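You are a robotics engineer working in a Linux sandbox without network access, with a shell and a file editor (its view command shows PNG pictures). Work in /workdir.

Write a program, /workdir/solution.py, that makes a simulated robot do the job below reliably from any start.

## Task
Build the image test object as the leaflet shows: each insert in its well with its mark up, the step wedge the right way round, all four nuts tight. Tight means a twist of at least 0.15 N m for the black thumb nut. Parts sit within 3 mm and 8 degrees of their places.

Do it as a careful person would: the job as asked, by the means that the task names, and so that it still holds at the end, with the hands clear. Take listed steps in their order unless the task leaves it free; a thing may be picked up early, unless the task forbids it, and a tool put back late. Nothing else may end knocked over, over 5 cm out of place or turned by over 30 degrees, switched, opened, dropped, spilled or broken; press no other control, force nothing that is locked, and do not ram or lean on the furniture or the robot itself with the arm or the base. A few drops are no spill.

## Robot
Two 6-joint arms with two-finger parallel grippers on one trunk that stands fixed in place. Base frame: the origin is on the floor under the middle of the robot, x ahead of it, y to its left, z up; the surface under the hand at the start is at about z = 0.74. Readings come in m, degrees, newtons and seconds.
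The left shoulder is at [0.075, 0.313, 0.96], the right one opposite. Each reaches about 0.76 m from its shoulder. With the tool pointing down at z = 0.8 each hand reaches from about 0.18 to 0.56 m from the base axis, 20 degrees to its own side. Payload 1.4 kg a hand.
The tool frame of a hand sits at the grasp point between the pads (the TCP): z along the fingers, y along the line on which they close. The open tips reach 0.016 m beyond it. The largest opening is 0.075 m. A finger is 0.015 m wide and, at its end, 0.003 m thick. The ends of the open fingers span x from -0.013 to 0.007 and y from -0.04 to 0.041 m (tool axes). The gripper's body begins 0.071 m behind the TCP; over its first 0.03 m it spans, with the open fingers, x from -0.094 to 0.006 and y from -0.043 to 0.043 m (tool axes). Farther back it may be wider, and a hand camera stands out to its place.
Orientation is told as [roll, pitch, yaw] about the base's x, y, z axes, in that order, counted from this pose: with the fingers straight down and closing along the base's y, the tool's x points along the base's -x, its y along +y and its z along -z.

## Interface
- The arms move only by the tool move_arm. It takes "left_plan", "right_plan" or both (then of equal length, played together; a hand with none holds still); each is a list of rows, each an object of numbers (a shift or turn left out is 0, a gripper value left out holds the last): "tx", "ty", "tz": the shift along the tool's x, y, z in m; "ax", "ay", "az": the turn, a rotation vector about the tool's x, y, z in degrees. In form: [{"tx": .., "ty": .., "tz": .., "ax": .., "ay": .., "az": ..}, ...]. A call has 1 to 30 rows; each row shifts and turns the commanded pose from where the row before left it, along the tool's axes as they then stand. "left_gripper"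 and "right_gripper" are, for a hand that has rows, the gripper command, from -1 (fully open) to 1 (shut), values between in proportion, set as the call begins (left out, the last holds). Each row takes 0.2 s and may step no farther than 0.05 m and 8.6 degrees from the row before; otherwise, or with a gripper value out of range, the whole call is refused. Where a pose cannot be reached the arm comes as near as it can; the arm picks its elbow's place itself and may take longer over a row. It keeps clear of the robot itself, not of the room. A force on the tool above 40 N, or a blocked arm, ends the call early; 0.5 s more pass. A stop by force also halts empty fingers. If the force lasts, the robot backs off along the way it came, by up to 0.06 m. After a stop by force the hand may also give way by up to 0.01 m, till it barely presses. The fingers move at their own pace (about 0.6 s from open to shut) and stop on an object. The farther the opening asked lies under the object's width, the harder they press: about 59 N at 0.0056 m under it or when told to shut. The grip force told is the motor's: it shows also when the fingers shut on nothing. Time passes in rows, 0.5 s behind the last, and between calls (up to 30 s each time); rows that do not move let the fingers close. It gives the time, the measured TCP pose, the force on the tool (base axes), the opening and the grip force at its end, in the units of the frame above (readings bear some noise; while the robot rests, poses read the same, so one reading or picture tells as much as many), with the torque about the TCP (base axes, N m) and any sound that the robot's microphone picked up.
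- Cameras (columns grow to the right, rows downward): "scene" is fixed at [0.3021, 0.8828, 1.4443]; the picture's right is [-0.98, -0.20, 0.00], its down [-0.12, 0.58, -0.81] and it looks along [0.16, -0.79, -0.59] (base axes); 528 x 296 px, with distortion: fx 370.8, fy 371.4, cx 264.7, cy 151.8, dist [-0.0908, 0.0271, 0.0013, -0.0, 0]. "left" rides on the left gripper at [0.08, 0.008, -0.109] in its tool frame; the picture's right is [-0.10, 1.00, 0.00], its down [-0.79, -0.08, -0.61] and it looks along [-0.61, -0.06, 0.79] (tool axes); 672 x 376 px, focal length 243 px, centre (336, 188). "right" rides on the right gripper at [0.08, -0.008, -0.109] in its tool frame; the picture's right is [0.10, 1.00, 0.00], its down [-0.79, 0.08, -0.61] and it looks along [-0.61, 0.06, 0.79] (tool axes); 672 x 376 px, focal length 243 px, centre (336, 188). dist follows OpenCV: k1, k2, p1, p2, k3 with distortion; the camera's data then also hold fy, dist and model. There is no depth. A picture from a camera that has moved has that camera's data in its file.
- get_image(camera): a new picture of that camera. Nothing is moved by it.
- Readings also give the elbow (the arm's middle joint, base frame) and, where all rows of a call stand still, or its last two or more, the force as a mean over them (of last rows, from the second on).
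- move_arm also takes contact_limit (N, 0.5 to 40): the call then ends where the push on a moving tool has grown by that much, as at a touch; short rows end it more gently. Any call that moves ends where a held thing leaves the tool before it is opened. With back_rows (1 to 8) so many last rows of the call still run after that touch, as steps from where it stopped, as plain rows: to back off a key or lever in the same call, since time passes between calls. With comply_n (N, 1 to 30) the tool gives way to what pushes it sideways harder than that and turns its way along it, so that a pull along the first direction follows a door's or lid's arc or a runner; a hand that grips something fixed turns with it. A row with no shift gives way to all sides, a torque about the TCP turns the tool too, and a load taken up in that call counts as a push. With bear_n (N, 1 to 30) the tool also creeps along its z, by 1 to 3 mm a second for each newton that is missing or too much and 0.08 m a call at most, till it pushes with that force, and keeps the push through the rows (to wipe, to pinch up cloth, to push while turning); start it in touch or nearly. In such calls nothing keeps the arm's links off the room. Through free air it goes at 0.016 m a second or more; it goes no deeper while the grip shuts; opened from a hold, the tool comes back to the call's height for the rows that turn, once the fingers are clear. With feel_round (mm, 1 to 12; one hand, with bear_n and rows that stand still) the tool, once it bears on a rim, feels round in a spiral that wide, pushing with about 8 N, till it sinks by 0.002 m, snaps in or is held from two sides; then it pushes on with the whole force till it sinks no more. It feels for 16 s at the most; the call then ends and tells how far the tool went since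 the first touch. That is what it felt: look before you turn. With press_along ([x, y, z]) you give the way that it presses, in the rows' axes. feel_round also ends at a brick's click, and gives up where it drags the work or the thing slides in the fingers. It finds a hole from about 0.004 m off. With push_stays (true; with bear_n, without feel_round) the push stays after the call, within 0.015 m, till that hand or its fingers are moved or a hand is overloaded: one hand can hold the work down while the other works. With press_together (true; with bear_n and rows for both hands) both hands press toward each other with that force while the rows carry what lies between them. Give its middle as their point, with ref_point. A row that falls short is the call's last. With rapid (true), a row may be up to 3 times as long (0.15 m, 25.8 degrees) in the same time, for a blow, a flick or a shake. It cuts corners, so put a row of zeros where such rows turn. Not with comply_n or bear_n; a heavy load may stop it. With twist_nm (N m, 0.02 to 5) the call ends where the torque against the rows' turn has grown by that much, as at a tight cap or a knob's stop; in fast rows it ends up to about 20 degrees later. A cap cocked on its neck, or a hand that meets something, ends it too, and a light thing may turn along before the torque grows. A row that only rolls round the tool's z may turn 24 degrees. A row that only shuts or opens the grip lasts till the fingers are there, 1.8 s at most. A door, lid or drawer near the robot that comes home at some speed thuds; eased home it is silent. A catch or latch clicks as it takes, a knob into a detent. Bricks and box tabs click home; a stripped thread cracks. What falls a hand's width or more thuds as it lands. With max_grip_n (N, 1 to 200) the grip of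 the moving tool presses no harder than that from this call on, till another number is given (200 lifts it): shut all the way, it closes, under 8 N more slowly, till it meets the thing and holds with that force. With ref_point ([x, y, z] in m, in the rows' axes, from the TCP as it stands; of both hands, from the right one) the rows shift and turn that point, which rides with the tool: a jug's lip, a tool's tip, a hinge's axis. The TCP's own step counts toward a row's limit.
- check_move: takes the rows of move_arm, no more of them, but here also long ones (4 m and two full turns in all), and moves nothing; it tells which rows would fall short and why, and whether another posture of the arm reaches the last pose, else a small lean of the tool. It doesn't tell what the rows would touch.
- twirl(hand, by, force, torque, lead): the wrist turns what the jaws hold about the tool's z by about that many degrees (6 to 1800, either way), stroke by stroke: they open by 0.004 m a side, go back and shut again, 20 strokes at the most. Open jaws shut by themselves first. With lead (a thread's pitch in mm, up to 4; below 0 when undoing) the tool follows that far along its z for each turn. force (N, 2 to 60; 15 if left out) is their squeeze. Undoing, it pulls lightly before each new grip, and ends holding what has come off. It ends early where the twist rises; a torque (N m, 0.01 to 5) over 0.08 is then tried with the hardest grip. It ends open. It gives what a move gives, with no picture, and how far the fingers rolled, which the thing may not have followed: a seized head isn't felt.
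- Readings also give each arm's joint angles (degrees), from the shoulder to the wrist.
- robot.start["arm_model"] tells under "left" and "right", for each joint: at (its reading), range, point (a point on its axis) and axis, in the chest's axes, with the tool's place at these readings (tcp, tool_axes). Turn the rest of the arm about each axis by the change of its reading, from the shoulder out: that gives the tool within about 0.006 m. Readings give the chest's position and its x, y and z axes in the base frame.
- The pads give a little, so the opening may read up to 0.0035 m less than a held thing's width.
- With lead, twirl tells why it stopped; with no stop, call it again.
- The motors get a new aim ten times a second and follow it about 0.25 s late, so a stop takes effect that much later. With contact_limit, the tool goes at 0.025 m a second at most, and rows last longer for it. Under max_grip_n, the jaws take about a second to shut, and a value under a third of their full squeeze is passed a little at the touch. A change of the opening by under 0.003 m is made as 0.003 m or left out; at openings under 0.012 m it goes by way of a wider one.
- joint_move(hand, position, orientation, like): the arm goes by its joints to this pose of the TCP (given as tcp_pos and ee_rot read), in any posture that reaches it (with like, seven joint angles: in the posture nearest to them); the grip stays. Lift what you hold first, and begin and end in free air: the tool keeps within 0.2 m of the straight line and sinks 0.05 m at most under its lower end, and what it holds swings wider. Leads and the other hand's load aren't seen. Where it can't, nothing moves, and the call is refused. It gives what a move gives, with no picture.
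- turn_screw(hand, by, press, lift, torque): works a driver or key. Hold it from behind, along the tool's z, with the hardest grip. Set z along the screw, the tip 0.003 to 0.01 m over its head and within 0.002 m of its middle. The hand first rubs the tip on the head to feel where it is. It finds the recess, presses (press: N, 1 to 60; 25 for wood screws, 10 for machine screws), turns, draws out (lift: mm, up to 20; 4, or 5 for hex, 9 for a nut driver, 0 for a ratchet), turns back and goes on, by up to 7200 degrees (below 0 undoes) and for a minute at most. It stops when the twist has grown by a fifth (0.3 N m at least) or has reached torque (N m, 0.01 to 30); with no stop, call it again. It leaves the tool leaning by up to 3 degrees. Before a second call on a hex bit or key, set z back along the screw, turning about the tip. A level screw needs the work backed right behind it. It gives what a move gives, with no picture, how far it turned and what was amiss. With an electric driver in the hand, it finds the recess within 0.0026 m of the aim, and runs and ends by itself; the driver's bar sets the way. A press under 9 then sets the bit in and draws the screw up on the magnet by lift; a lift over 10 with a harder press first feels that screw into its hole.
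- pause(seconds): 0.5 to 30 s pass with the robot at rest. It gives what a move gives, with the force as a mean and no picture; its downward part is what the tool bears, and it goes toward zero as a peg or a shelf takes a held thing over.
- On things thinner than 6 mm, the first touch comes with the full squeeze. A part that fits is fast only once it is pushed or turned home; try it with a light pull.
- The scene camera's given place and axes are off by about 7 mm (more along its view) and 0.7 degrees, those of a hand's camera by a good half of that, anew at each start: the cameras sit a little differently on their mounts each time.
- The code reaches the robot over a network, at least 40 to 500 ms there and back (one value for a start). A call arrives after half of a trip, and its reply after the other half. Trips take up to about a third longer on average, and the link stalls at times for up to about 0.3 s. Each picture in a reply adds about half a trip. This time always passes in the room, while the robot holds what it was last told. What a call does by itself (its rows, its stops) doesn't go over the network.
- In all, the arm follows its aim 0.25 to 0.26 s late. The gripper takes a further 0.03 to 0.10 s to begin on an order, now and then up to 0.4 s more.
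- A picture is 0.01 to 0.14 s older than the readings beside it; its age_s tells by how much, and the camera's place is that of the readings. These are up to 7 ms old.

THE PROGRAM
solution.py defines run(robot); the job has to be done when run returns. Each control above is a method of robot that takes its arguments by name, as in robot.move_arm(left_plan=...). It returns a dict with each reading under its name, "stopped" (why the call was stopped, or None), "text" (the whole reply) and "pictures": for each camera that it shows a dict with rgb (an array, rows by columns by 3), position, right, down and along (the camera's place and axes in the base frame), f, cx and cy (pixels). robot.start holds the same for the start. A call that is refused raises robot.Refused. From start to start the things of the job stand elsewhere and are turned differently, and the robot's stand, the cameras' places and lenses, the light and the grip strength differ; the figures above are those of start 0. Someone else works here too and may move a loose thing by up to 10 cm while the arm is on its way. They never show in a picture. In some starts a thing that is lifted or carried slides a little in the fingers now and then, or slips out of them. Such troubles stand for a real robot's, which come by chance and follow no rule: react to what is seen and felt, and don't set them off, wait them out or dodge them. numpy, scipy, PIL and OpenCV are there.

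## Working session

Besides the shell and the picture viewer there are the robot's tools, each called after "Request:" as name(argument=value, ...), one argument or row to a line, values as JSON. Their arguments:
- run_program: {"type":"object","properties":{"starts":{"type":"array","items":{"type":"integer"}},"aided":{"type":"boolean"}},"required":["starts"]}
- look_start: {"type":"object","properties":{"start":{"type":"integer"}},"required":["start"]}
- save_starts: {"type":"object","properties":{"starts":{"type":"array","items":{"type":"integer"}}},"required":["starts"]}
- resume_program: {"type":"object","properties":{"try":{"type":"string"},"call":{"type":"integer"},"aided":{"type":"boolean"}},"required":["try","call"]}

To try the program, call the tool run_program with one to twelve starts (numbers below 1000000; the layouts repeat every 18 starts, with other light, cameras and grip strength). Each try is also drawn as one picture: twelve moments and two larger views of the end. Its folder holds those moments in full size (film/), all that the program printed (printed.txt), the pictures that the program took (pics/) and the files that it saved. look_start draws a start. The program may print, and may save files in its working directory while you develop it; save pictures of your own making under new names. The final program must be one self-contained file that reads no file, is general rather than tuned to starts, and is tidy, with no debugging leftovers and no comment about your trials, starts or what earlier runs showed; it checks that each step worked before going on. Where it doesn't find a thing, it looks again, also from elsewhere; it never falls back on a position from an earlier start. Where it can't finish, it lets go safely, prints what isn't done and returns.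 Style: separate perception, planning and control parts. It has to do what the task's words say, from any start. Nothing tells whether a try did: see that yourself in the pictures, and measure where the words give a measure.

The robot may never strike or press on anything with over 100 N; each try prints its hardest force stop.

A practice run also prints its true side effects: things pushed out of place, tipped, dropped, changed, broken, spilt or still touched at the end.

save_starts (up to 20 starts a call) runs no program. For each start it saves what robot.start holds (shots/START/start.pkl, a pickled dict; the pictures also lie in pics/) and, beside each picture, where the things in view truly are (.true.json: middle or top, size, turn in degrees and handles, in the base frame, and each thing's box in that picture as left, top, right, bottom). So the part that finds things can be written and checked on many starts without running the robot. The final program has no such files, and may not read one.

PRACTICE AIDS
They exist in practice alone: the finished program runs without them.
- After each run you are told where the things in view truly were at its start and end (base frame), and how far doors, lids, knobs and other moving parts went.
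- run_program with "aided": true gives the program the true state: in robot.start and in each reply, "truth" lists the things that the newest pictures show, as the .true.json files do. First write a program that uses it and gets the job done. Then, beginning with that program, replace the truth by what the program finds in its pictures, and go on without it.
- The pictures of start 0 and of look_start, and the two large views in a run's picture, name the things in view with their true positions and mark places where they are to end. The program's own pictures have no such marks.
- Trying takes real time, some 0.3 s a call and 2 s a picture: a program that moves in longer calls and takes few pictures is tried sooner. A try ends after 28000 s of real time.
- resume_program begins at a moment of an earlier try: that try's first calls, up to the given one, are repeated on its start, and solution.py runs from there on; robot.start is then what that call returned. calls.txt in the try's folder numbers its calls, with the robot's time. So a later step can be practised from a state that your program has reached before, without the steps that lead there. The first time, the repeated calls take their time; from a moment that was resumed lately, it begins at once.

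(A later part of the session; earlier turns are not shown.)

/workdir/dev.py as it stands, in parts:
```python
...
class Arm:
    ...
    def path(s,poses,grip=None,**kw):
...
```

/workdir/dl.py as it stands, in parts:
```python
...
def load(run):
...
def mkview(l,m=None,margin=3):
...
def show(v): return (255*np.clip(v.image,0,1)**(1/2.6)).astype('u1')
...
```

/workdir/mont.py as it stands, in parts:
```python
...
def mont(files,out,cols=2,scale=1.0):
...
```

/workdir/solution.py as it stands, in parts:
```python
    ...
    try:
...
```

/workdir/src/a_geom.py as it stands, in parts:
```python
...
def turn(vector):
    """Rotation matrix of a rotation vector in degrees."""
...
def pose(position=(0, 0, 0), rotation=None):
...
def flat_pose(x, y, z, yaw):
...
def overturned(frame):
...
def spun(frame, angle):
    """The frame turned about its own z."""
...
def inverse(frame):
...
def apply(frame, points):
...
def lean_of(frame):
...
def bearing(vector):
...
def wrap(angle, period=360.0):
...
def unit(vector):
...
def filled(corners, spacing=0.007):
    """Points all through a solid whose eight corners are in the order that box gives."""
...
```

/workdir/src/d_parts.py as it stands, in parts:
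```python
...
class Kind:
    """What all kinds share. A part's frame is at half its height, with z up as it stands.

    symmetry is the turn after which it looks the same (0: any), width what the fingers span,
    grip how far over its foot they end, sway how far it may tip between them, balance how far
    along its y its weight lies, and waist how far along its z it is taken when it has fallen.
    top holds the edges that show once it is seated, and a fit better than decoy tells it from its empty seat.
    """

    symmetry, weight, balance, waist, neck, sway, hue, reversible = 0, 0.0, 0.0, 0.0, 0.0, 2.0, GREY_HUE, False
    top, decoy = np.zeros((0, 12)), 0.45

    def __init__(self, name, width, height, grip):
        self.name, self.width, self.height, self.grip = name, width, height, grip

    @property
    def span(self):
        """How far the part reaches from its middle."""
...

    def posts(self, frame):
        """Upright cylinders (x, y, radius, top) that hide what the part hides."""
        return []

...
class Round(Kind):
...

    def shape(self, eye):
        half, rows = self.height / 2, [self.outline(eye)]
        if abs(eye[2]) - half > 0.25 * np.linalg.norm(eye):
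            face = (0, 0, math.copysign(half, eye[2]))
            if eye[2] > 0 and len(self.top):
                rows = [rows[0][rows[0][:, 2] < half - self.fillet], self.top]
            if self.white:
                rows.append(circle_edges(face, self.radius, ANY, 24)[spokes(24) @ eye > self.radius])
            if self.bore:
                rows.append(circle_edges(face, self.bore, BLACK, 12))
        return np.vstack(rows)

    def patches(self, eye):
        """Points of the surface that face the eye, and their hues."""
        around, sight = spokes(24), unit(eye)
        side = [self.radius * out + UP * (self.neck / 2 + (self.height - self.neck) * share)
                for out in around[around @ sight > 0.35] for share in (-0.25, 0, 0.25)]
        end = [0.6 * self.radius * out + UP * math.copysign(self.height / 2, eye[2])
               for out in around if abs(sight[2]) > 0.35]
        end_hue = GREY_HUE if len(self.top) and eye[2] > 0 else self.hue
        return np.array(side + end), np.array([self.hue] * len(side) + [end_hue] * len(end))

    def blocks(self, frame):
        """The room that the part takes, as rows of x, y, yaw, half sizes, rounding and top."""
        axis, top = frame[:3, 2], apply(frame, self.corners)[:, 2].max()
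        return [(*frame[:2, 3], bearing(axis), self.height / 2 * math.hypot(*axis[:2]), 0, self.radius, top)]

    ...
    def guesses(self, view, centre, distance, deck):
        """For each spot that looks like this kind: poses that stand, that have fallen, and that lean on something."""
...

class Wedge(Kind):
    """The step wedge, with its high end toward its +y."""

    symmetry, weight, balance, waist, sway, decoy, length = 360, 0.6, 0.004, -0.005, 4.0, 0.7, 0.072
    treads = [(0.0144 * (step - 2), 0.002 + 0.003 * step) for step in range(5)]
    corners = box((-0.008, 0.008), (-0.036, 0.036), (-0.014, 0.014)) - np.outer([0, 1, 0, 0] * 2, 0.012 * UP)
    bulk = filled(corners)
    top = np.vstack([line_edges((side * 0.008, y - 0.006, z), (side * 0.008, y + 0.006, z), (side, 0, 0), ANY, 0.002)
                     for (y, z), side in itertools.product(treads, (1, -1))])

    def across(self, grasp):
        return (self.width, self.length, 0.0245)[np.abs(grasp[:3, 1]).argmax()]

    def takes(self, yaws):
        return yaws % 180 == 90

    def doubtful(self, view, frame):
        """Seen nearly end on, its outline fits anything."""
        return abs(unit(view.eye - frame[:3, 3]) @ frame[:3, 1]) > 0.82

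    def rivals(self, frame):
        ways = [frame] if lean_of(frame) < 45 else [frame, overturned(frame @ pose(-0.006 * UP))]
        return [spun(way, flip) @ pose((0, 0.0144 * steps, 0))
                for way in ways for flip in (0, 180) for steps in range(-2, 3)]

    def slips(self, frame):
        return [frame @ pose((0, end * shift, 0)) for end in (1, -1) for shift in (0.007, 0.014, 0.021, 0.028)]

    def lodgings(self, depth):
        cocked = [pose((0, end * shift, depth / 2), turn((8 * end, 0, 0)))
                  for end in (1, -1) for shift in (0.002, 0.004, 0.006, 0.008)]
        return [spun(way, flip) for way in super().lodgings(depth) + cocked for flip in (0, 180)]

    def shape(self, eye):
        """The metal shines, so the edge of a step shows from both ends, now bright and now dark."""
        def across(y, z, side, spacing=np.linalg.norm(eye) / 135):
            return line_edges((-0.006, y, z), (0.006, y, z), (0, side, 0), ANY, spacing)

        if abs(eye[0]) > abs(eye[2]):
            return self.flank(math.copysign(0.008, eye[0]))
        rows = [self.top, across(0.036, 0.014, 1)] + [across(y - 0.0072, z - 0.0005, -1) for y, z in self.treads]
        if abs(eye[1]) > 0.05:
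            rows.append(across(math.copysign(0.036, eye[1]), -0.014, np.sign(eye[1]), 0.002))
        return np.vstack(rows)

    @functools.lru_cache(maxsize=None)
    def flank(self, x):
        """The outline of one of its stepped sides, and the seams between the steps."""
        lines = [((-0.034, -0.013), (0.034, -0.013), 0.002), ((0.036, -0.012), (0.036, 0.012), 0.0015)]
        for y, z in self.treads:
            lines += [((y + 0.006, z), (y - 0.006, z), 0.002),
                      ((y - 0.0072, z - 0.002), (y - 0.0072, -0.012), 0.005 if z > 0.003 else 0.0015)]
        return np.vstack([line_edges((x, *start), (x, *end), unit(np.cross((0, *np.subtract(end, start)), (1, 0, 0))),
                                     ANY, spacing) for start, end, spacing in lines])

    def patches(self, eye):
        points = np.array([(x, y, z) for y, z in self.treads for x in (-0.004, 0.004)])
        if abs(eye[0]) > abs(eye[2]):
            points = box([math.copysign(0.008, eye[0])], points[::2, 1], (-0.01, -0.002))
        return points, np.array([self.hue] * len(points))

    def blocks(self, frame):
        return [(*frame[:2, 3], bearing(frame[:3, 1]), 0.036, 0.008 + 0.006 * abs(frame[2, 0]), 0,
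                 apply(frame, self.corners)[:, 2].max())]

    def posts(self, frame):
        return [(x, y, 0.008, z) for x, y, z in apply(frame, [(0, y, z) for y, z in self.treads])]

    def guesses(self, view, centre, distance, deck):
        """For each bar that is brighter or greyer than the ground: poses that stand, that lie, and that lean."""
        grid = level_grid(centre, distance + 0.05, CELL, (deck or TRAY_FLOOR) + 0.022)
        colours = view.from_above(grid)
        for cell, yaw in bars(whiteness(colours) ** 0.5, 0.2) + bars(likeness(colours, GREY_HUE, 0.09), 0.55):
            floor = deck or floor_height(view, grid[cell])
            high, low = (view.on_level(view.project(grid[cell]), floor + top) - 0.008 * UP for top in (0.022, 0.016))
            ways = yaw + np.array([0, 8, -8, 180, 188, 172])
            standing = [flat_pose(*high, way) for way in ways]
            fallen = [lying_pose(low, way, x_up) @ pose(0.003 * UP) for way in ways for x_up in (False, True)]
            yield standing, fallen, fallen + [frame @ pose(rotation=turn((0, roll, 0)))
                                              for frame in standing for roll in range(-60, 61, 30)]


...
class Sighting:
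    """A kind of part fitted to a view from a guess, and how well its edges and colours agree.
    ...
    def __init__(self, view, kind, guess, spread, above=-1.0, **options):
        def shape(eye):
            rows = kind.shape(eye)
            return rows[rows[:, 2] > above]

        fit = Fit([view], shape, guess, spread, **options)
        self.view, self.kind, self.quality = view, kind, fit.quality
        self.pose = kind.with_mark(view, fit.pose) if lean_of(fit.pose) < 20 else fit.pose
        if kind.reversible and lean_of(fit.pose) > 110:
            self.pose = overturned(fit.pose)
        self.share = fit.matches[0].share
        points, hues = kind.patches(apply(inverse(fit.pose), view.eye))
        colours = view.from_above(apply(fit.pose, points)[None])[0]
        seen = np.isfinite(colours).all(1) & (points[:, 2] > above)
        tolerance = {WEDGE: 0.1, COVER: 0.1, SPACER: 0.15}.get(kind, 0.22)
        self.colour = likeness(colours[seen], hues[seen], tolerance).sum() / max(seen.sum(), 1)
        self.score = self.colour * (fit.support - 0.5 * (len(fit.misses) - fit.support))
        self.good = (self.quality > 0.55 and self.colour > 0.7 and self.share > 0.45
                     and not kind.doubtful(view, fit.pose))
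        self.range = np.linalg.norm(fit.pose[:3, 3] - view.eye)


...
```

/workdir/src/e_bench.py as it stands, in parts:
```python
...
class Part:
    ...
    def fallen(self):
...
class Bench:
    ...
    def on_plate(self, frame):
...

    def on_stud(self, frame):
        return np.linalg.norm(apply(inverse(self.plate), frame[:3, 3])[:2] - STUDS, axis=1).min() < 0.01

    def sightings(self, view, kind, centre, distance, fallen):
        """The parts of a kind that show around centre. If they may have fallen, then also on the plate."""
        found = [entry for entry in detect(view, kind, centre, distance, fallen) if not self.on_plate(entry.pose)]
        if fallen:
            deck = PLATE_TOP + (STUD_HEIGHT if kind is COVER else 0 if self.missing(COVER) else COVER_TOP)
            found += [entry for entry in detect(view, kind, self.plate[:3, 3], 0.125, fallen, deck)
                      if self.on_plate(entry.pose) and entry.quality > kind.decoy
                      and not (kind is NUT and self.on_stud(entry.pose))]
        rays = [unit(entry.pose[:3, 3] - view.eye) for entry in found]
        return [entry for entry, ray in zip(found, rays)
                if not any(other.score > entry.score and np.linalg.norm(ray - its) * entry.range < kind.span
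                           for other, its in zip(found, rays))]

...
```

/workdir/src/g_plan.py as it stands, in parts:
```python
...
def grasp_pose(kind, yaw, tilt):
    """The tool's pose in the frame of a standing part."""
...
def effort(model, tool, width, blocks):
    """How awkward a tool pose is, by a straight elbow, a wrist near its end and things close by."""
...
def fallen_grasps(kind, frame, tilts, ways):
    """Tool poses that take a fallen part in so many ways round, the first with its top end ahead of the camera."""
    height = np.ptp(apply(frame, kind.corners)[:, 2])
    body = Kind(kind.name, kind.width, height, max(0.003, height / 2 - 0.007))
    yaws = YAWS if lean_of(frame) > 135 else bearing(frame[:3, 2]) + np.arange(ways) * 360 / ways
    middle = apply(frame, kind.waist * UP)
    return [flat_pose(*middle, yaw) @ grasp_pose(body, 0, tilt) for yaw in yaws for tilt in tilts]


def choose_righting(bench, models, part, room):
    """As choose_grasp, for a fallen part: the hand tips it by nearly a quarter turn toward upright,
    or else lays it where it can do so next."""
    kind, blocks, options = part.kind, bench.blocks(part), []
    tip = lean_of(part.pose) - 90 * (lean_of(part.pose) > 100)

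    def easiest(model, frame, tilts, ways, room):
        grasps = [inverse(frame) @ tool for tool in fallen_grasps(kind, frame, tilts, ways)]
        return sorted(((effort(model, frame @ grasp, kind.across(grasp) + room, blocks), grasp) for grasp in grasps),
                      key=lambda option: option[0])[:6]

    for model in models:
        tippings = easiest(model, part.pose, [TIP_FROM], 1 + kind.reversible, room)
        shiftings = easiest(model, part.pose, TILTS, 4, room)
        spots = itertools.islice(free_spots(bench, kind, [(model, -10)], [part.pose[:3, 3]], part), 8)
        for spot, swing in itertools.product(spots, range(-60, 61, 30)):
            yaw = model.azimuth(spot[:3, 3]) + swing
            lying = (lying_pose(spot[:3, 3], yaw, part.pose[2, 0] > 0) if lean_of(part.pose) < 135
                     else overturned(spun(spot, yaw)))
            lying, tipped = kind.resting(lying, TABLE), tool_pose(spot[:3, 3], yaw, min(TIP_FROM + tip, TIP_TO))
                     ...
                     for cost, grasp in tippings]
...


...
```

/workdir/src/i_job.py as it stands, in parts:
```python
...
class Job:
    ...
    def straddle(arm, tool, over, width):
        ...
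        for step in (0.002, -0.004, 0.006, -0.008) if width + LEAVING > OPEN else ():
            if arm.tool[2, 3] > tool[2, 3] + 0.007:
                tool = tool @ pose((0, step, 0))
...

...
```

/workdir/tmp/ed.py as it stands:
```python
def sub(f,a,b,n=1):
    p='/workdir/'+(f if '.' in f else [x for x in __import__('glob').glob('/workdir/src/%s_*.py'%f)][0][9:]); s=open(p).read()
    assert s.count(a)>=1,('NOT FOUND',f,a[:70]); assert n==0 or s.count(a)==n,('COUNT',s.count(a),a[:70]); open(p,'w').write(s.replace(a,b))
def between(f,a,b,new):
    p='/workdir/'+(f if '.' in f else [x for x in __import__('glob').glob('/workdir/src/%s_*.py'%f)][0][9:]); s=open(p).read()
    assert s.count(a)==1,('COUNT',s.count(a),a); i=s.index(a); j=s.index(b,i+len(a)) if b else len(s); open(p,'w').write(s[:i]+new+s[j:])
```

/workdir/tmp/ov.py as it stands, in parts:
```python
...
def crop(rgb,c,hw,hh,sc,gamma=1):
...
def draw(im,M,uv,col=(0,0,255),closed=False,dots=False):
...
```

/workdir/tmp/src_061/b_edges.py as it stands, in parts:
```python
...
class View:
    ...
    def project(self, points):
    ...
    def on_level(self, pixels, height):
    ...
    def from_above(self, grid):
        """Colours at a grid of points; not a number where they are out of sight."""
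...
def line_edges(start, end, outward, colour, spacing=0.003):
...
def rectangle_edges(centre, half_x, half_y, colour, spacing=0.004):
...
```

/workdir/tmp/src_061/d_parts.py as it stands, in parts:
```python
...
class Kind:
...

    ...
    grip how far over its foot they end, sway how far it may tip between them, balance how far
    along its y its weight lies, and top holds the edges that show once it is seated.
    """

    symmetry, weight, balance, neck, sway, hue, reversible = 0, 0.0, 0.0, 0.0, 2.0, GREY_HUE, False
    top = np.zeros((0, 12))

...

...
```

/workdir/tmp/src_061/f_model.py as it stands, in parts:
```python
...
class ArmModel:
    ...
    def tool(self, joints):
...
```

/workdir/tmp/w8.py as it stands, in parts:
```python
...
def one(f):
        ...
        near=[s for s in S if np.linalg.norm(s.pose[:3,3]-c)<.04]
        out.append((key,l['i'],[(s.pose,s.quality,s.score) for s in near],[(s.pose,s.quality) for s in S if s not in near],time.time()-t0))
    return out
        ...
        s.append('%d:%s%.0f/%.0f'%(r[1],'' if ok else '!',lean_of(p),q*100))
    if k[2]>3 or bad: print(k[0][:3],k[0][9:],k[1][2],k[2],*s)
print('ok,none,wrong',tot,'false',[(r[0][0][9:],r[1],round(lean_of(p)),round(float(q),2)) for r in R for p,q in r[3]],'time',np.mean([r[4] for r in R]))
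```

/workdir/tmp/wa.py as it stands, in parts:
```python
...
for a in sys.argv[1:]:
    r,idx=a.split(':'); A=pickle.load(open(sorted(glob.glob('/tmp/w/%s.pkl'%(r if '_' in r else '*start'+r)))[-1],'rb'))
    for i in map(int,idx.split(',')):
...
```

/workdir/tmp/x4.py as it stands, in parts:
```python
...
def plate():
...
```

```bash
cd /workdir; cat > xw <<'E'
#!/bin/sh
for d in /workdir/runs/$1_*; do echo == ${d##*/}; grep -E " X |STOPPED|Trace|Error" $d/dev.txt | sed 's/  */ /g; s/ [0-9]*s\] X/]/; s/setback //; s/the step wedge//; s/step wedge//; s/DROP \(.\) \[[^]]*\]/\nDROP\1/; s/, \[0.7[0-9]*, 0.[0-9]*\])//' | tr '\n' ' ' | sed 's/DROP/\n DROP/g'; echo; done
E
chmod +x xw; ./xw 063; ./r w5 063
```

```text
== 063_start1
[204]  
 DROP0 ([0.344, -0.058, 0.77], 86.0, 128 view 63 [231] no  can be reached [270] no  was found [304] no  was found [316] no  can be reached [354] no  was found [388] no  was found [402] no  can be reached [441] no  was found [475] no  was found [475] STUCK 
== 063_start14
[229]  
 DROP0 ([0.445, 0.147, 0.758], -1.0, 0 view 72 [249]  
 DROP1 ([0.326, 0.052, 0.769], 107.0, 90 view 77 [261]  is not where it was [273]  is not where it was [290] the fingers missed  [313] righting move [322] righting move [337]  
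 DROP2 ([0.352, 0.159, 0.754], 119.0, 0 view 104 [362]  
 DROP3 ([0.351, 0.16, 0.754], 118.0, 0 view 112 [382]  
 DROP4 ([0.352, 0.159, 0.754], 110.0, 0 view 117 [408]  
 DROP5 ([0.343, 0.082, 0.77], -127.0, 168 view 125 [456] no  was found [484]  is not where it was [518] no  was found [552] no  was found [586] no  was found [620] no  was found [654] no  was found [673] no  can be reached [706] no  was found [706] STUCK 
== 063_start3
[212]  
 DROP0 ([0.318, 0.079, 0.769], -48.0, 90 view 65 [230] righting move [245]  
 DROP1 ([0.339, 0.385, 0.754], 48.0, 0 view 74 [265]  
 DROP2 ([0.336, 0.388, 0.754], 47.0, 0 view 79 [285]  
 DROP3 ([0.347, 0.382, 0.754], 49.0, 0 view 84 [305]  
 DROP4 ([0.348, 0.385, 0.754], 46.0, 0 view 89 [325]  
 DROP5 ([0.348, 0.071, 0.775], 110.0, 0 view 94 [361]  
 DROP6 ([0.365, 0.064, 0.77], 113.0, 168 view 107 
== 063_start8
[237]  
 DROP0 ([0.336, -0.082, 0.769], 132.0, 90 view 73 [250]  is not where it was [264]  is not where it was [289] righting move [298] righting move [303 649s] STOPPED stopped in row 9 (left hand): the held thing left the tool; the commanded pose is now the measured one [312]  
 DROP1 ([0.384, 0.311, 0.748], 151.0, 90 view 94 [327] righting move [337] righting move [352]  
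 DROP2 ([0.359, 0.218, 0.748], 78.0, 90 view 101 [367] righting move [377] righting move [392]  
 DROP3 ([0.401, 0.014, 0.767], 86.0, 158 view 108 [404]  is not where it was [431]  is not where it was [470] no  was found [496]  is not where it was [531] no  was found [544]  is not where it was [583] no  was found [617] no  was found [651] no  was found [651] STUCK 
4
```

```bash
cd /workdir && grep -h "held thing left" runs/*/dev.txt runs/*/printed.txt | grep -o "row [0-9]*" | sort -k2 -n | uniq -c | tr '\n' ';'; ./r w2 063_start1:60,61,62 063_start14:122,123,124 063_start3:104,105,106 063_start8:105,106,107 063_start14:74,75,76
```

```text
      7 row 1;      3 row 2;      4 row 3;      5 row 4;     11 row 5;      6 row 6;      2 row 7;     11 row 8;      2 row 9;      2 row 10;      1 row 18;
```

View /workdir/tmp/m.png

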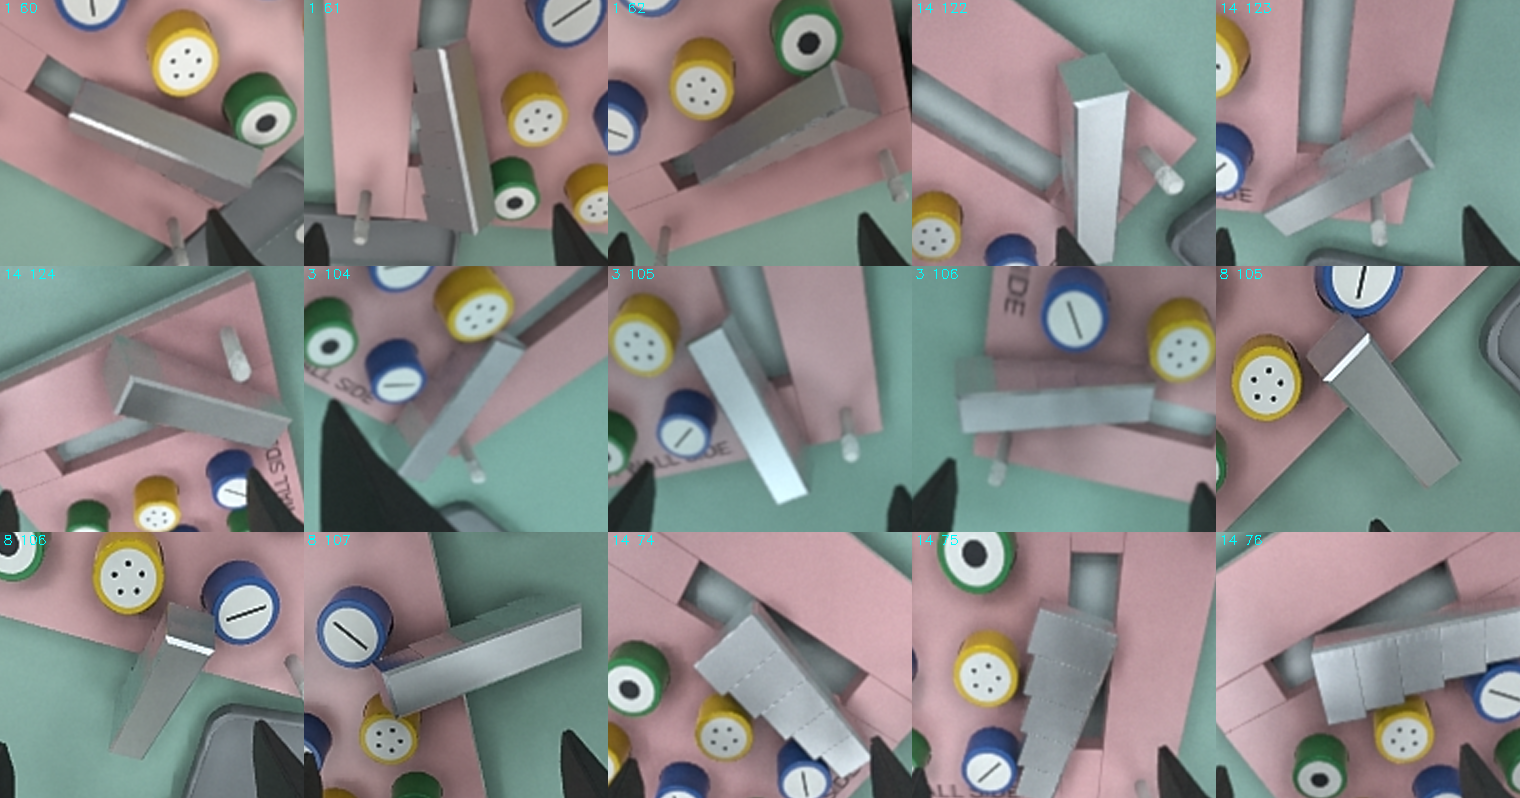

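```bash
cd /workdir && F='grep -v " plate \|rise<\|height None\|searched\|travel<"'; ./sl 063_start14 249 325 | eval $F | cut -c1-110; echo; ./sl 063_start8 237 380 | eval $F | cut -c1-110; echo;  ./sl 063_start1 204 402 | grep grasp
```

```text
[249] X DROP 1 [32.6 6. 85.4] ([0.326, 0.052, 0.769], 107.0, 90, [0.761, 0.777]) view 77
[259] grasp 90 step wedge [34.4 4.7 76.8] ('L', 130, array([36.8, 28.8]))
[261] confirm step wedge False d [0. 0. 0. 0. 0. 0.] err [18.3 -5.1 -1.4]
[261] X setback the step wedge is not where it was
[271] grasp 90 step wedge [34.5 4.8 76.8] ('L', 130, array([36.8, 32.]))
[273] confirm step wedge False d [0. 0. 0. 0. 0. 0.] err [19.4 -4. -1.1]
[273] X setback the step wedge is not where it was
[285] grasp 90 step wedge [34.6 4.9 76.8] ('L', 130, array([36.8, 32.]))
[287] confirm step wedge False d [0. 0. 0. 0. 0. 0.] err [19.6 -3.2 -0.8]
[288] move slide<straddle<take 6 miss [-1.9 1.6 6.5 0.1 0.6 0.1] w74.6 z785.7
[289] move slide<straddle<take 4 miss [-2. 2. 7. 0.1 0.7 0.3] w74.9 z785.2
[290] close w0.0 0.0
[290] X setback the fingers missed the step wedge
[302] grasp 87 step wedge [32.3 4.3 77.1] ('L', 117, array([36.8, 30.4]))
[304] confirm step wedge False d [0. 0. 0. 0. 0. 0.] err [17.6 -3. 2.4]
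[305] move slide<straddle<take 7 miss [0.3 -2.8 7.5 -0.5 -0.2 0.1] w74.9 z788.4
[306] move slide<straddle<take 11 miss [-0.4 -1.2 11.8 -0.9 0.5 0.1] w74.9 z792.8
[307] move slide<straddle<take 10 miss [0.3 0.7 -1.8 0. 0.2 0.1] w74.9 z779.2
[308] close w71.4 29.0
[310] move slide<set_down 4 miss [7.9 -2.4 6.9 -0.4 -2.2 -0.3] w71.4 z760.3
[313] X righting move
[313] grasp 90 step wedge [37.6 30.2 75.2] ('L', 62, array([38.4, 35.2]))
[315] confirm step wedge True d [1. -0.5 -4.8 -0. 0. 0.2] err [19.2 -3. -0.5]
[316] move slide<straddle<take 7 miss [1.2 0.6 0.3 0.1 -0. -0.1] w74.9 z759.3
[317] close w71.4 29.8
[319] move slide<set_down 5 miss [3. 0.9 2.5 0.3 -1. 0.2] w71.4 z760.5
[322] X righting move
[322] grasp 0 step wedge [38.7 35.3 75.6] ('L', 0, False)
[324] confirm step wedge True d [-8.1 -0.9 -0.2 0.4 0.2 0.2] err [19. -3.9 1.4]
[325] move slide<straddle<take 8 miss [-0.2 -0.2 -0.2 0. -0.2 0.] w33.9 z770.2

[237] X DROP 0 [33.3 -7.8 83.5] ([0.336, -0.082, 0.769], 132.0, 90, [0.761, 0.777]) view 73
[247] grasp 90 step wedge [34.3 -7.9 76.7] ('L', 120, array([35.2, 30.4]))
[250] confirm step wedge False d [0. 0. 0. 0. 0. 0.] err [6.6 2.9 -1.8]
[250] X setback the step wedge is not where it was
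[261] grasp 90 step wedge [34.2 -8. 76.8] ('L', 120, array([35.2, 30.4]))
[264] confirm step wedge False d [0. 0. 0. 0. 0. 0.] err [6.2 2.3 -0.6]
[264] X setback the step wedge is not where it was
[277] grasp 90 step wedge [34.2 -7.9 76.8] ('L', 120, array([35.2, 30.4]))
[280] confirm step wedge False d [0. 0. 0. 0. 0. 0.] err [6.2 3. -0.6]
[281] move slide<straddle<take 6 miss [-0.4 -4.5 12.4 -1.3 0.2 -0.] w74.9 z792.5
[282] move slide<straddle<take 8 miss [0.5 0.7 12.6 -0.2 0.1 -0.] w74.9 z792.7
[283] move slide<straddle<take 8 miss [0.4 -0.1 -0.5 0.1 -0.2 -0.3] w74.9 z779.6
[284] close w72.0 27.8
[286] move slide<set_down 5 miss [5.3 0.7 2.7 0. -1.3 0.1] w72.0 z758.9
[289] X righting move
[289] grasp 90 step wedge [35.8 30.5 74.8] ('L', 62, array([38.4, 40.]))
[291] confirm step wedge True d [-1.3 0.8 0.1 -0. 0. 2.6] err [3.3 4.6 -0.]
[292] move slide<straddle<take 6 miss [-1.8 -0.4 -0.1 0.1 0.4 -0.] w74.9 z759.4
[293] close w71.5 28.5
[295] move slide<set_down 5 miss [4.6 1.8 3.2 0.6 -1.3 -0.1] w71.5 z758.5
[298] X righting move
[298] grasp 0 step wedge [38.9 40.2 75.6] ('L', 0, False)
[300] confirm step wedge True d [-7. -2.6 -2.4 0.1 0.1 1.1] err [5.6 5.1 -0.]
[301] move slide<straddle<take 8 miss [0.5 0.2 0.3 0.2 -0.1 -0.3] w35.1 z769.3
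[302] close w15.6 28.7
[303] STOPPED stopped in row 9 (left hand): the held thing left the tool; the commanded pose is now the measur
[312] X DROP 1 [43.8 29.5 83.4] ([0.384, 0.311, 0.748], 151.0, 90, [0.74, 0.756]) view 94
[317] grasp 90 step wedge [39. 31.6 74.6] ('L', 120, array([32. , 35.2]))
[319] confirm step wedge True d [-2.7 -1.8 1.9 0. 0. 0.] err [3.4 3.2 0.3]
[320] move slide<straddle<take 6 miss [0.2 0.3 2. -0.2 -0.1 -0.1] w74.6 z761.6
[321] close w71.5 29.7
[324] move slide<set_down 4 miss [-0.4 1.8 3.6 1. 0.3 -0.3] w71.5 z761.8
[327] X righting move
[327] grasp 90 step wedge [32. 35.4 74.9] ('L', 62, array([36.8, 36.8]))
[330] confirm step wedge True d [-1.4 -3.1 -0.2 -0.1 0. -0.3] err [4.2 2. 0.6]
[331] move slide<straddle<take 6 miss [0.3 0.8 0.4 0. -0.1 -0.] w74.9 z760.4
[332] close w71.5 29.6
[334] move slide<set_down 5 miss [4.2 0.6 2.8 0.4 -1. -0.2] w71.5 z760.7
[337] X righting move
[337] grasp 0 step wedge [37.2 36.9 75.6] ('L', 0, False)
[339] confirm step wedge True d [-6.9 -0.5 -2.4 -0.1 0. -0.1] err [5.4 5.1 -0.4]
[340] move slide<straddle<take 8 miss [1.4 0.9 0.6 0.2 -0.2 -0.2] w33.0 z769.2
[341] close w15.6 29.8
[343] CHAOS drop step wedge [41. 17.5 83.9]
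[344] close w0.0 0.0
[352] X DROP 2 [41. 17.4 83.9] ([0.359, 0.218, 0.748], 78.0, 90, [0.74, 0.756]) view 101
[357] grasp 90 step wedge [36.4 22.3 74.7] ('L', 120, array([30.4, 32.]))
[359] confirm step wedge True d [-2. -0.4 1.3 -0.1 0. 0.2] err [3.3 4.3 -0.2]
[360] move slide<straddle<take 6 miss [0.7 -0.5 1.1 0. -0. -0.2] w74.6 z760.2
[361] close w71.5 30.1
[364] move slide<set_down 5 miss [0.3 2.7 3.9 1.2 -0.2 -0.2] w71.5 z761.2
[367] X righting move
[367] grasp 90 step wedge [30.4 32.3 74.9] ('L', 62, array([38.4, 40.]))
[370] confirm step wedge True d [-1.5 -2.5 -0.5 0. 0.1 0.5] err [3.9 3.5 0.6]
[371] move slide<straddle<take 7 miss [-1.4 -0.1 -0.7 0. 0.3 -0.] w74.9 z759.4
[372] close w71.5 30.6
[374] move slide<set_down 5 miss [3. 1.2 3.7 0.4 -0.8 -0.2] w71.5 z759.5
[377] X righting move
[377] grasp 0 step wedge [38.7 40.1 75.7] ('L', 0, False)
[379] confirm step wedge True d [-5.8 -2.1 -2.3 -0. -0. 1.3] err [6.2 5.1 0.4]
[380] move slide<straddle<take 8 miss [-0.3 0. -0.8 0.1 0.2 -0.] w35.1 z768.6

[228] grasp 88 step wedge [34.9 -6.6 76.5] ('R', 60, array([36.8, -32.]))
[231] grasp 123 step wedge [34.7 -6.1 76.9] None
[231] grasp 123 step wedge [34.7 -6.1 76.9] None
[316] grasp 114 step wedge [34.8 -6.2 76.7] None
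[316] grasp 114 step wedge [34.8 -6.2 76.7] None
[400] grasp 109 step wedge [34.9 -6.5 76.8] ('R', 81, array([33.6, -17.6]))
[402] grasp 123 step wedge [34.7 -6.1 76.9] None
[402] grasp 123 step wedge [34.7 -6.1 76.9] None
```

```bash
cd /workdir && cat > tmp/e1.py <<'E'
import sys; sys.path.insert(0,'/workdir/tmp')
from ed import *
between('d','''class Wedge(Kind):''','''    def blocks(self, frame):
        return [(*frame[:2, 3], bearing(frame[:3, 1])''','''class Wedge(Kind):
    """The step wedge, with its high end toward its +y. Its upright faces mirror the ground and hardly show."""

    symmetry, weight, balance, sway, decoy, length = 360, 0.6, 0.004, 4.0, 0.7, 0.072
    treads = [(0.0144 * (step - 2), 0.002 + 0.003 * step) for step in range(5)]
    corners = box((-0.008, 0.008), (-0.036, 0.036), (-0.014, 0.014)) - np.outer([0, 1, 0, 0] * 2, 0.012 * UP)
    bulk = filled(corners)
    top = np.vstack([line_edges((side * 0.008, y - 0.006, z), (side * 0.008, y + 0.006, z), (side, 0, 0), ANY, 0.002)
                     for (y, z), side in itertools.product(treads, (1, -1))])
    sole = np.vstack([rectangle_edges((0, 0, -0.014), 0.007, 0.035, ANY, 0.002)]
                     + [line_edges((-0.006, y, -0.014), (0.006, y, -0.014), (0, np.sign(y), 0), ANY, 0.001)
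                        for y in (-0.035, 0.035)])

    def across(self, grasp):
        return (self.width, self.length, 0.0245)[np.abs(grasp[:3, 1]).argmax()]

    def takes(self, yaws):
        return yaws % 180 == 90

    def holds(self, frame, ways):
        """The hand is square to its length, and takes it near enough to its sole to meet the low end."""
        along = frame[:3, 1] * math.copysign(1, -frame[2, 0])
        ahead = unit(np.cross(along, UP))
        first = pose(apply(frame, -0.005 * UP), np.c_[ahead, along, np.cross(ahead, along)])
        return [spun(first, yaw) for yaw in range(0, 360, 360 // max(ways, 2 * (lean_of(frame) > 160)))], 0.005

    def doubtful(self, view, frame):
        """Seen nearly end on, its outline fits anything."""
        return abs(unit(view.eye - frame[:3, 3]) @ frame[:3, 1]) > 0.82

    def rivals(self, frame):
        if abs(wrap(lean_of(frame), 90)) > 20 or lean_of(frame) > 135:
            return []
        ways = [frame] if lean_of(frame) < 45 else [frame, overturned(frame @ pose(-0.006 * UP))]
        return [spun(way, flip) @ pose((0, 0.0144 * steps, 0))
                for way in ways for flip in (0, 180) for steps in range(-2, 3)]

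    def slips(self, frame):
        return [frame @ pose((0, end * shift, 0)) for end in (1, -1) for shift in (0.007, 0.014, 0.021, 0.028)]

    def lodgings(self, depth):
        cocked = [pose((0, end * shift, depth / 2), turn((8 * end, 0, 0)))
                  for end in (1, -1) for shift in (0.002, 0.004, 0.006, 0.008)]
        return [spun(way, flip) for way in super().lodgings(depth) + cocked for flip in (0, 180)]

    def shape(self, eye, up):
        """The edges of the face that is turned most upward and toward the eye."""
        x, _, z = unit(eye) + 1.5 * up
        return self.flank(math.copysign(0.008, x)) if abs(x) > abs(z) else self.steps(eye) if z > 0 else self.sole

    def steps(self, eye):
        """The metal shines, so the edge of a step shows from both ends, now bright and now dark."""
        def across(y, z, side, spacing=np.linalg.norm(eye) / 135):
            return line_edges((-0.006, y, z), (0.006, y, z), (0, side, 0), ANY, spacing)

        rows = [self.top, across(0.036, 0.014, 1)] + [across(y - 0.0072, z - 0.0005, -1) for y, z in self.treads]
        if abs(eye[1]) > 0.05:
            rows.append(across(math.copysign(0.036, eye[1]), -0.014, np.sign(eye[1]), 0.002))
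        return np.vstack(rows)

    @functools.lru_cache(maxsize=None)
    def flank(self, x):
        """The outline of one of its stepped sides, and the faint seams between the steps."""
        lines = [((-0.034, -0.013), (0.034, -0.013), -UP, 0.002), ((0.036, -0.012), (0.036, 0.012), (0, 1, 0), 0.0015)]
        for y, z in self.treads:
            lines += [((y - 0.006, z), (y + 0.006, z), UP, 0.002),
                      ((y - 0.0072, -0.012), (y - 0.0072, z - 0.002), (0, -1, 0), 0.005 if z > 0.003 else 0.0015)]
        return np.vstack([line_edges((x, *start), (x, *end), out, ANY, spacing) for start, end, out, spacing in lines])

    def patches(self, eye, up):
        x, _, z = unit(eye) + 1.5 * up
        points = [(math.copysign(0.008, x), y, side - 0.006) if abs(x) > abs(z) else (side, y, top if z > 0 else -0.014)
                  for y, top in self.treads for side in (-0.004, 0.004)]
        return np.array(points), np.array([self.hue] * len(points))

''')
sub('d','''    along its y its weight lies, and waist how far along its z it is taken when it has fallen.
    top holds the edges that show once it is seated, and a fit better than decoy tells it from its empty seat.
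''','''    along its y its weight lies, and top holds the edges that show once it is seated.
    A fit must be better than decoy to tell the part from its empty seat.
''')
sub('d','symmetry, weight, balance, waist, neck, sway, hue, reversible = 0, 0.0, 0.0, 0.0, 0.0, 2.0,','symmetry, weight, balance, neck, sway, hue, reversible = 0, 0.0, 0.0, 0.0, 2.0,')
sub('d','def shape(self, eye):','def shape(self, eye, up):',2)
sub('d','def patches(self, eye):','def patches(self, eye, up):',2)
sub('d','rows = kind.shape(eye)','rows = kind.shape(eye, guess[2, :3])')
sub('d','''        points, hues = kind.patches(apply(inverse(fit.pose), view.eye))
        colours = view.from_above(apply(fit.pose, points)[None])[0]
''','''        points, hues = kind.patches(apply(inverse(fit.pose), view.eye), guess[2, :3])
        self.patches = apply(fit.pose, points)
        colours = view.from_above(self.patches[None])[0]
''')
sub('d','''    def posts(self, frame):
        """Upright cylinders''','''    def holds(self, frame, ways):
        """Frames by which a hand takes the fallen part in so many ways round, the first with the top end
        ahead of the camera, and how far below them the fingers end."""
        yaws = range(0, 360, 18) if lean_of(frame) > 135 else bearing(frame[:3, 2]) + np.arange(0, 360, 360 // ways)
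        depth = min(0.007, np.ptp(apply(frame, self.corners)[:, 2]) / 2 - 0.003)
        return [flat_pose(*frame[:3, 3], yaw) for yaw in yaws], depth

    def posts(self, frame):
        """Upright cylinders''')
sub('d','''            yield standing, fallen, fallen + [frame @ pose(rotation=turn((0, roll, 0)))
                                              for frame in standing for roll in range(-60, 61, 30)]
''','''            tips = [turn((0, roll, 0)) for roll in range(-120, 121, 30)] + [turn((168, 0, 0)), turn((-168, 0, 0))]
            yield standing, fallen, fallen + [frame @ pose(rotation=tip) for frame in standing for tip in tips]
''')
between('g','''    """Tool poses that take a fallen part in so many ways round''','''

def choose_righting''','''    """Tool poses that take a fallen part in so many ways round."""
    holds, depth = kind.holds(frame, ways)
    return [hold @ grasp_pose(Kind(kind.name, kind.width, 2 * depth, 0), 0, tilt) for hold in holds for tilt in tilts]
''')
sub('g','''        return sorted(((effort(model, frame @ grasp, kind.across(grasp) + room, blocks), grasp) for grasp in grasps),
                      key=lambda option: option[0])[:6]
''','''        costs = [effort(model, frame @ grasp, kind.across(grasp) + room, blocks) + 6 * (1 + (frame @ grasp)[2, 2])
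                 for grasp in grasps]
        return sorted(zip(costs, grasps), key=lambda option: option[0])[:6]
''')
sub('e','''    def on_stud(self, frame):
        return np.linalg.norm(apply(inverse(self.plate), frame[:3, 3])[:2] - STUDS, axis=1).min() < 0.01
''','''    def explains(self, sighting):
        """Whether what seems to lie on the plate is only its empty slot, or a nut on its stud."""
        view, kind = sighting.view, sighting.kind
        if kind is WEDGE:
            behind = apply(inverse(self.plate), view.on_level(view.project(sighting.patches), self.plate[2, 3]))
            return sighting.quality < kind.decoy or (np.abs(behind[:, :2] - SLOT) < SLOT_HALF).all(1).mean() > 0.75
        return kind is NUT and cdist(apply(inverse(self.plate), sighting.pose[None, :3, 3])[:, :2], STUDS).min() < 0.01
''')
sub('e','''                      if self.on_plate(entry.pose) and entry.quality > kind.decoy
                      and not (kind is NUT and self.on_stud(entry.pose))]''','''                      if self.on_plate(entry.pose) and not self.explains(entry)]''')
sub('i','if arm.tool[2, 3] > tool[2, 3] + 0.007:','if arm.tool[2, 3] > tool[2, 3] + 0.005:')
E
python3 tmp/e1.py; grep -n "\.shape(\|\.patches(\|on_stud" src/*.py; sed -i 's/^N=8/N=6/' tmp/w8.py; sed -i "s/\[(s.pose,s.quality) for s in S if s not in near\]/[(s.pose,s.quality) for s in S if s not in near and s.range<.38 and .17<s.pose[0,3]<.7]/; s/if k\[2\]>3 or bad:/if k[2]>3 or bad or k[1][2]>.76:/" tmp/w8.py; time ./r w8 063
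```

```text
src/d_parts.py:434:            rows = kind.shape(eye, guess[2, :3])
src/d_parts.py:443:        points, hues = kind.patches(apply(inverse(fit.pose), view.eye), guess[2, :3])
063 1 0.77 128 60:- 61:- 62:- 63:- 64:- 65:-
063 14 0.769 90 74:90/87 75:87/74 76:90/82 77:90/90 78:90/87 79:86/74
063 14 0.769 90 93:86/78 94:90/82 95:84/82 96:90/83 97:90/73 98:86/84
063 14 0.748 90 99:90/86
063 14 0.77 168 122:169/95 123:167/87 124:166/75 125:166/74 126:169/97 127:170/86
063 3 0.769 90 62:90/83 63:90/84 64:- 65:- 66:90/88 67:90/81
063 3 0.775 0 91:0/77 92:0/81 93:0/82 94:0/90 95:0/75 96:0/82
063 3 0.77 168 104:- 105:167/91 106:166/76
063 8 0.769 90 70:90/87 71:90/83 72:90/83 73:90/81 74:90/90 75:85/88
063 8 0.748 90 89:90/86
063 8 0.748 90 92:90/87 93:90/86 94:90/89 95:90/90
063 8 0.748 90 96:90/92
063 8 0.748 90 99:90/93 100:90/93 101:90/86 102:90/91
063 8 0.748 90 103:90/93
063 8 0.767 158 105:160/96 106:159/86 107:157/94 108:161/85 109:159/72 110:160/97
063 8 0.766 158 152:161/86 153:153/79 154:162/95 176:- 177:-
ok,none,wrong [120, 12, 0] false [('14', 100, 124, 0.85), ('14', 103, 133, 0.92), ('14', 125, 132, 0.99), ('3', 70, 0, 0.58), ('3', 75, 0, 0.58), ('3', 80, 107, 0.77), ('3', 83, 167, 0.83), ('8', 90, 64, 0.81), ('8', 90, 128, 0.94), ('8', 103, 53, 0.96), ('8', 105, 129, 0.94)] time 2.839330028403889
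real	3m57.043s
user	6m17.584s
sys	0m0.502s
```

```bash
cd /workdir && cat > tmp/e1.py <<'E'
import sys; sys.path.insert(0,'/workdir/tmp')
from ed import *
between('d','''        """Seen nearly end on''','''
    def rivals''','''        """Seen at a grazing angle, a face's outline fits anything."""
        sight = unit(apply(inverse(frame), view.eye))
        return (self.faces(sight, frame[2, :3]) @ sight).max() < 0.55
''')
between('d','''    def shape(self, eye, up):
        """The edges of the face''','''
    def steps''','''    @staticmethod
    def faces(eye, up):
        """The normals of the one or two long faces that are turned most upward and toward the eye."""
        normals = np.array([UP, -UP, (1, 0, 0), (-1, 0, 0)])
        shown = normals @ (unit(eye) + 1.5 * up)
        return normals[(shown == shown.max()) | (shown > 0.6 * shown.max()) & (normals @ unit(eye) > 0.35)]

    def shape(self, eye, up):
        return np.vstack([self.flank(0.008 * x) if x else self.steps(eye) if z > 0 else self.sole
                          for x, _, z in self.faces(eye, up)])
''')
between('d','''        x, _, z = unit(eye) + 1.5 * up
''','''        return np.array(points), np''','''        points = [(0.008 * x, y, side - 0.006) if x else (side, y, top if z > 0 else -0.014)
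                  for x, _, z in self.faces(eye, up) for y, top in self.treads for side in (-0.004, 0.004)]
''')
E
python3 tmp/e1.py
cat > tmp/w3.py <<'E'
from dl import *
ims=[]
for a in sys.argv[1:]:
    r,idx=a.split(':'); A=pickle.load(open('/tmp/w/%s.pkl'%r,'rb'))
    for i in map(int,idx.split(',')):
        l=A[i]; v=mkview(l); c=np.array(l['t']['centre']); sp=[0.006]*3+[15,15,20]
        S=[Sighting(v,WEDGE,g,sp) for G in WEDGE.guesses(v,c,0.05,PLATE_TOP if c[2]>.764 else None) if np.linalg.norm(G[0][0][:3,3]-c)<.035 for g in G[2]]
        im,M=crop(cv2.imdecode(l['png'],1),v.project(c),70,62,2.7)
        if S:
            s=max(S,key=lambda s:s.score); f=Fit([v],lambda e:WEDGE.shape(e,s.pose[2,:3]),s.pose,sp,reaches=(2,)); p=v.project(apply(f.pose,f.matches[0].local))
            draw(im,M,p[f.agree>.5],(0,200,0),dots=True); draw(im,M,p[f.agree<=.5],(0,0,255),dots=True)
            cv2.putText(im,'%d l%.0f q%.2f c%.2f sc%.0f %s'%(i,lean_of(s.pose),s.quality,s.colour,s.score,s.good),(3,12),0,.45,(255,255,0))
        ims.append(im)
mont(ims,'tmp/m.png',4,1)
E
./r w3 063_start1:60,61,62,63,64 062_start8:92,93,94
```

```text
(no output)
```

View /workdir/tmp/m.png

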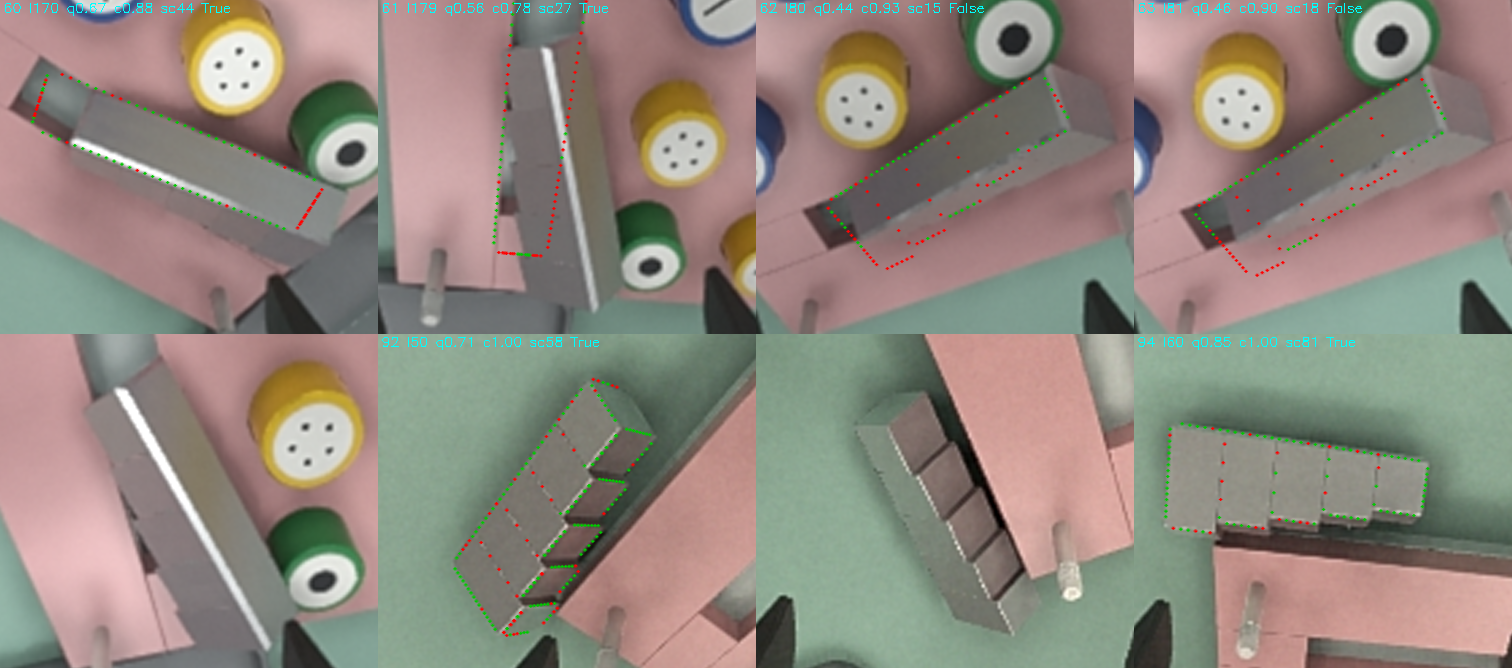

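```bash
cd /workdir; ls; wc -l src/*; cat build.py; cat r; cat tmp/cfg.json
```

```text
__pycache__
build.py
core0.py
dev.py
devlog.py
dl.py
ev
kin.py
lg
mont.py
pics
r
runs
shots
show.py
sl
solution.py
src
start0
tmp
vis.py
xs
xw
      0 src/__pycache__
    192 src/a_geom.py
    207 src/b_edges.py
    110 src/c_plate.py
    485 src/d_parts.py
    262 src/e_bench.py
    137 src/f_model.py
    355 src/g_plan.py
    198 src/h_arm.py
     10 src/head.txt
    461 src/i_job.py
   2417 total
"""build.py final|dev: writes solution.py"""
import sys,glob,re,shutil
if sys.argv[1]=='dev': shutil.copy('/workdir/tmp/dev_solution.py','/workdir/solution.py'); sys.exit()
parts=[re.sub(r'^from \w_\w+ import \*\n','',open(f).read(),flags=re.M).strip('\n') for f in sorted(glob.glob('/workdir/src/?_*.py'))]
open('/workdir/solution.py','w').write(open('/workdir/src/head.txt').read()+'\n\n\n'.join(parts)+'\n')
#!/bin/sh
cd /workdir; python3 -c "import sys; sys.path[:0]=['/workdir','/workdir/src']; sys.argv=sys.argv[1:]; exec(open('tmp/'+sys.argv[0]+'.py').read())" "$@"
{"script":"w1","n":7,"tries":9,"seed":1}wc: src/__pycache__: Is a directory
```

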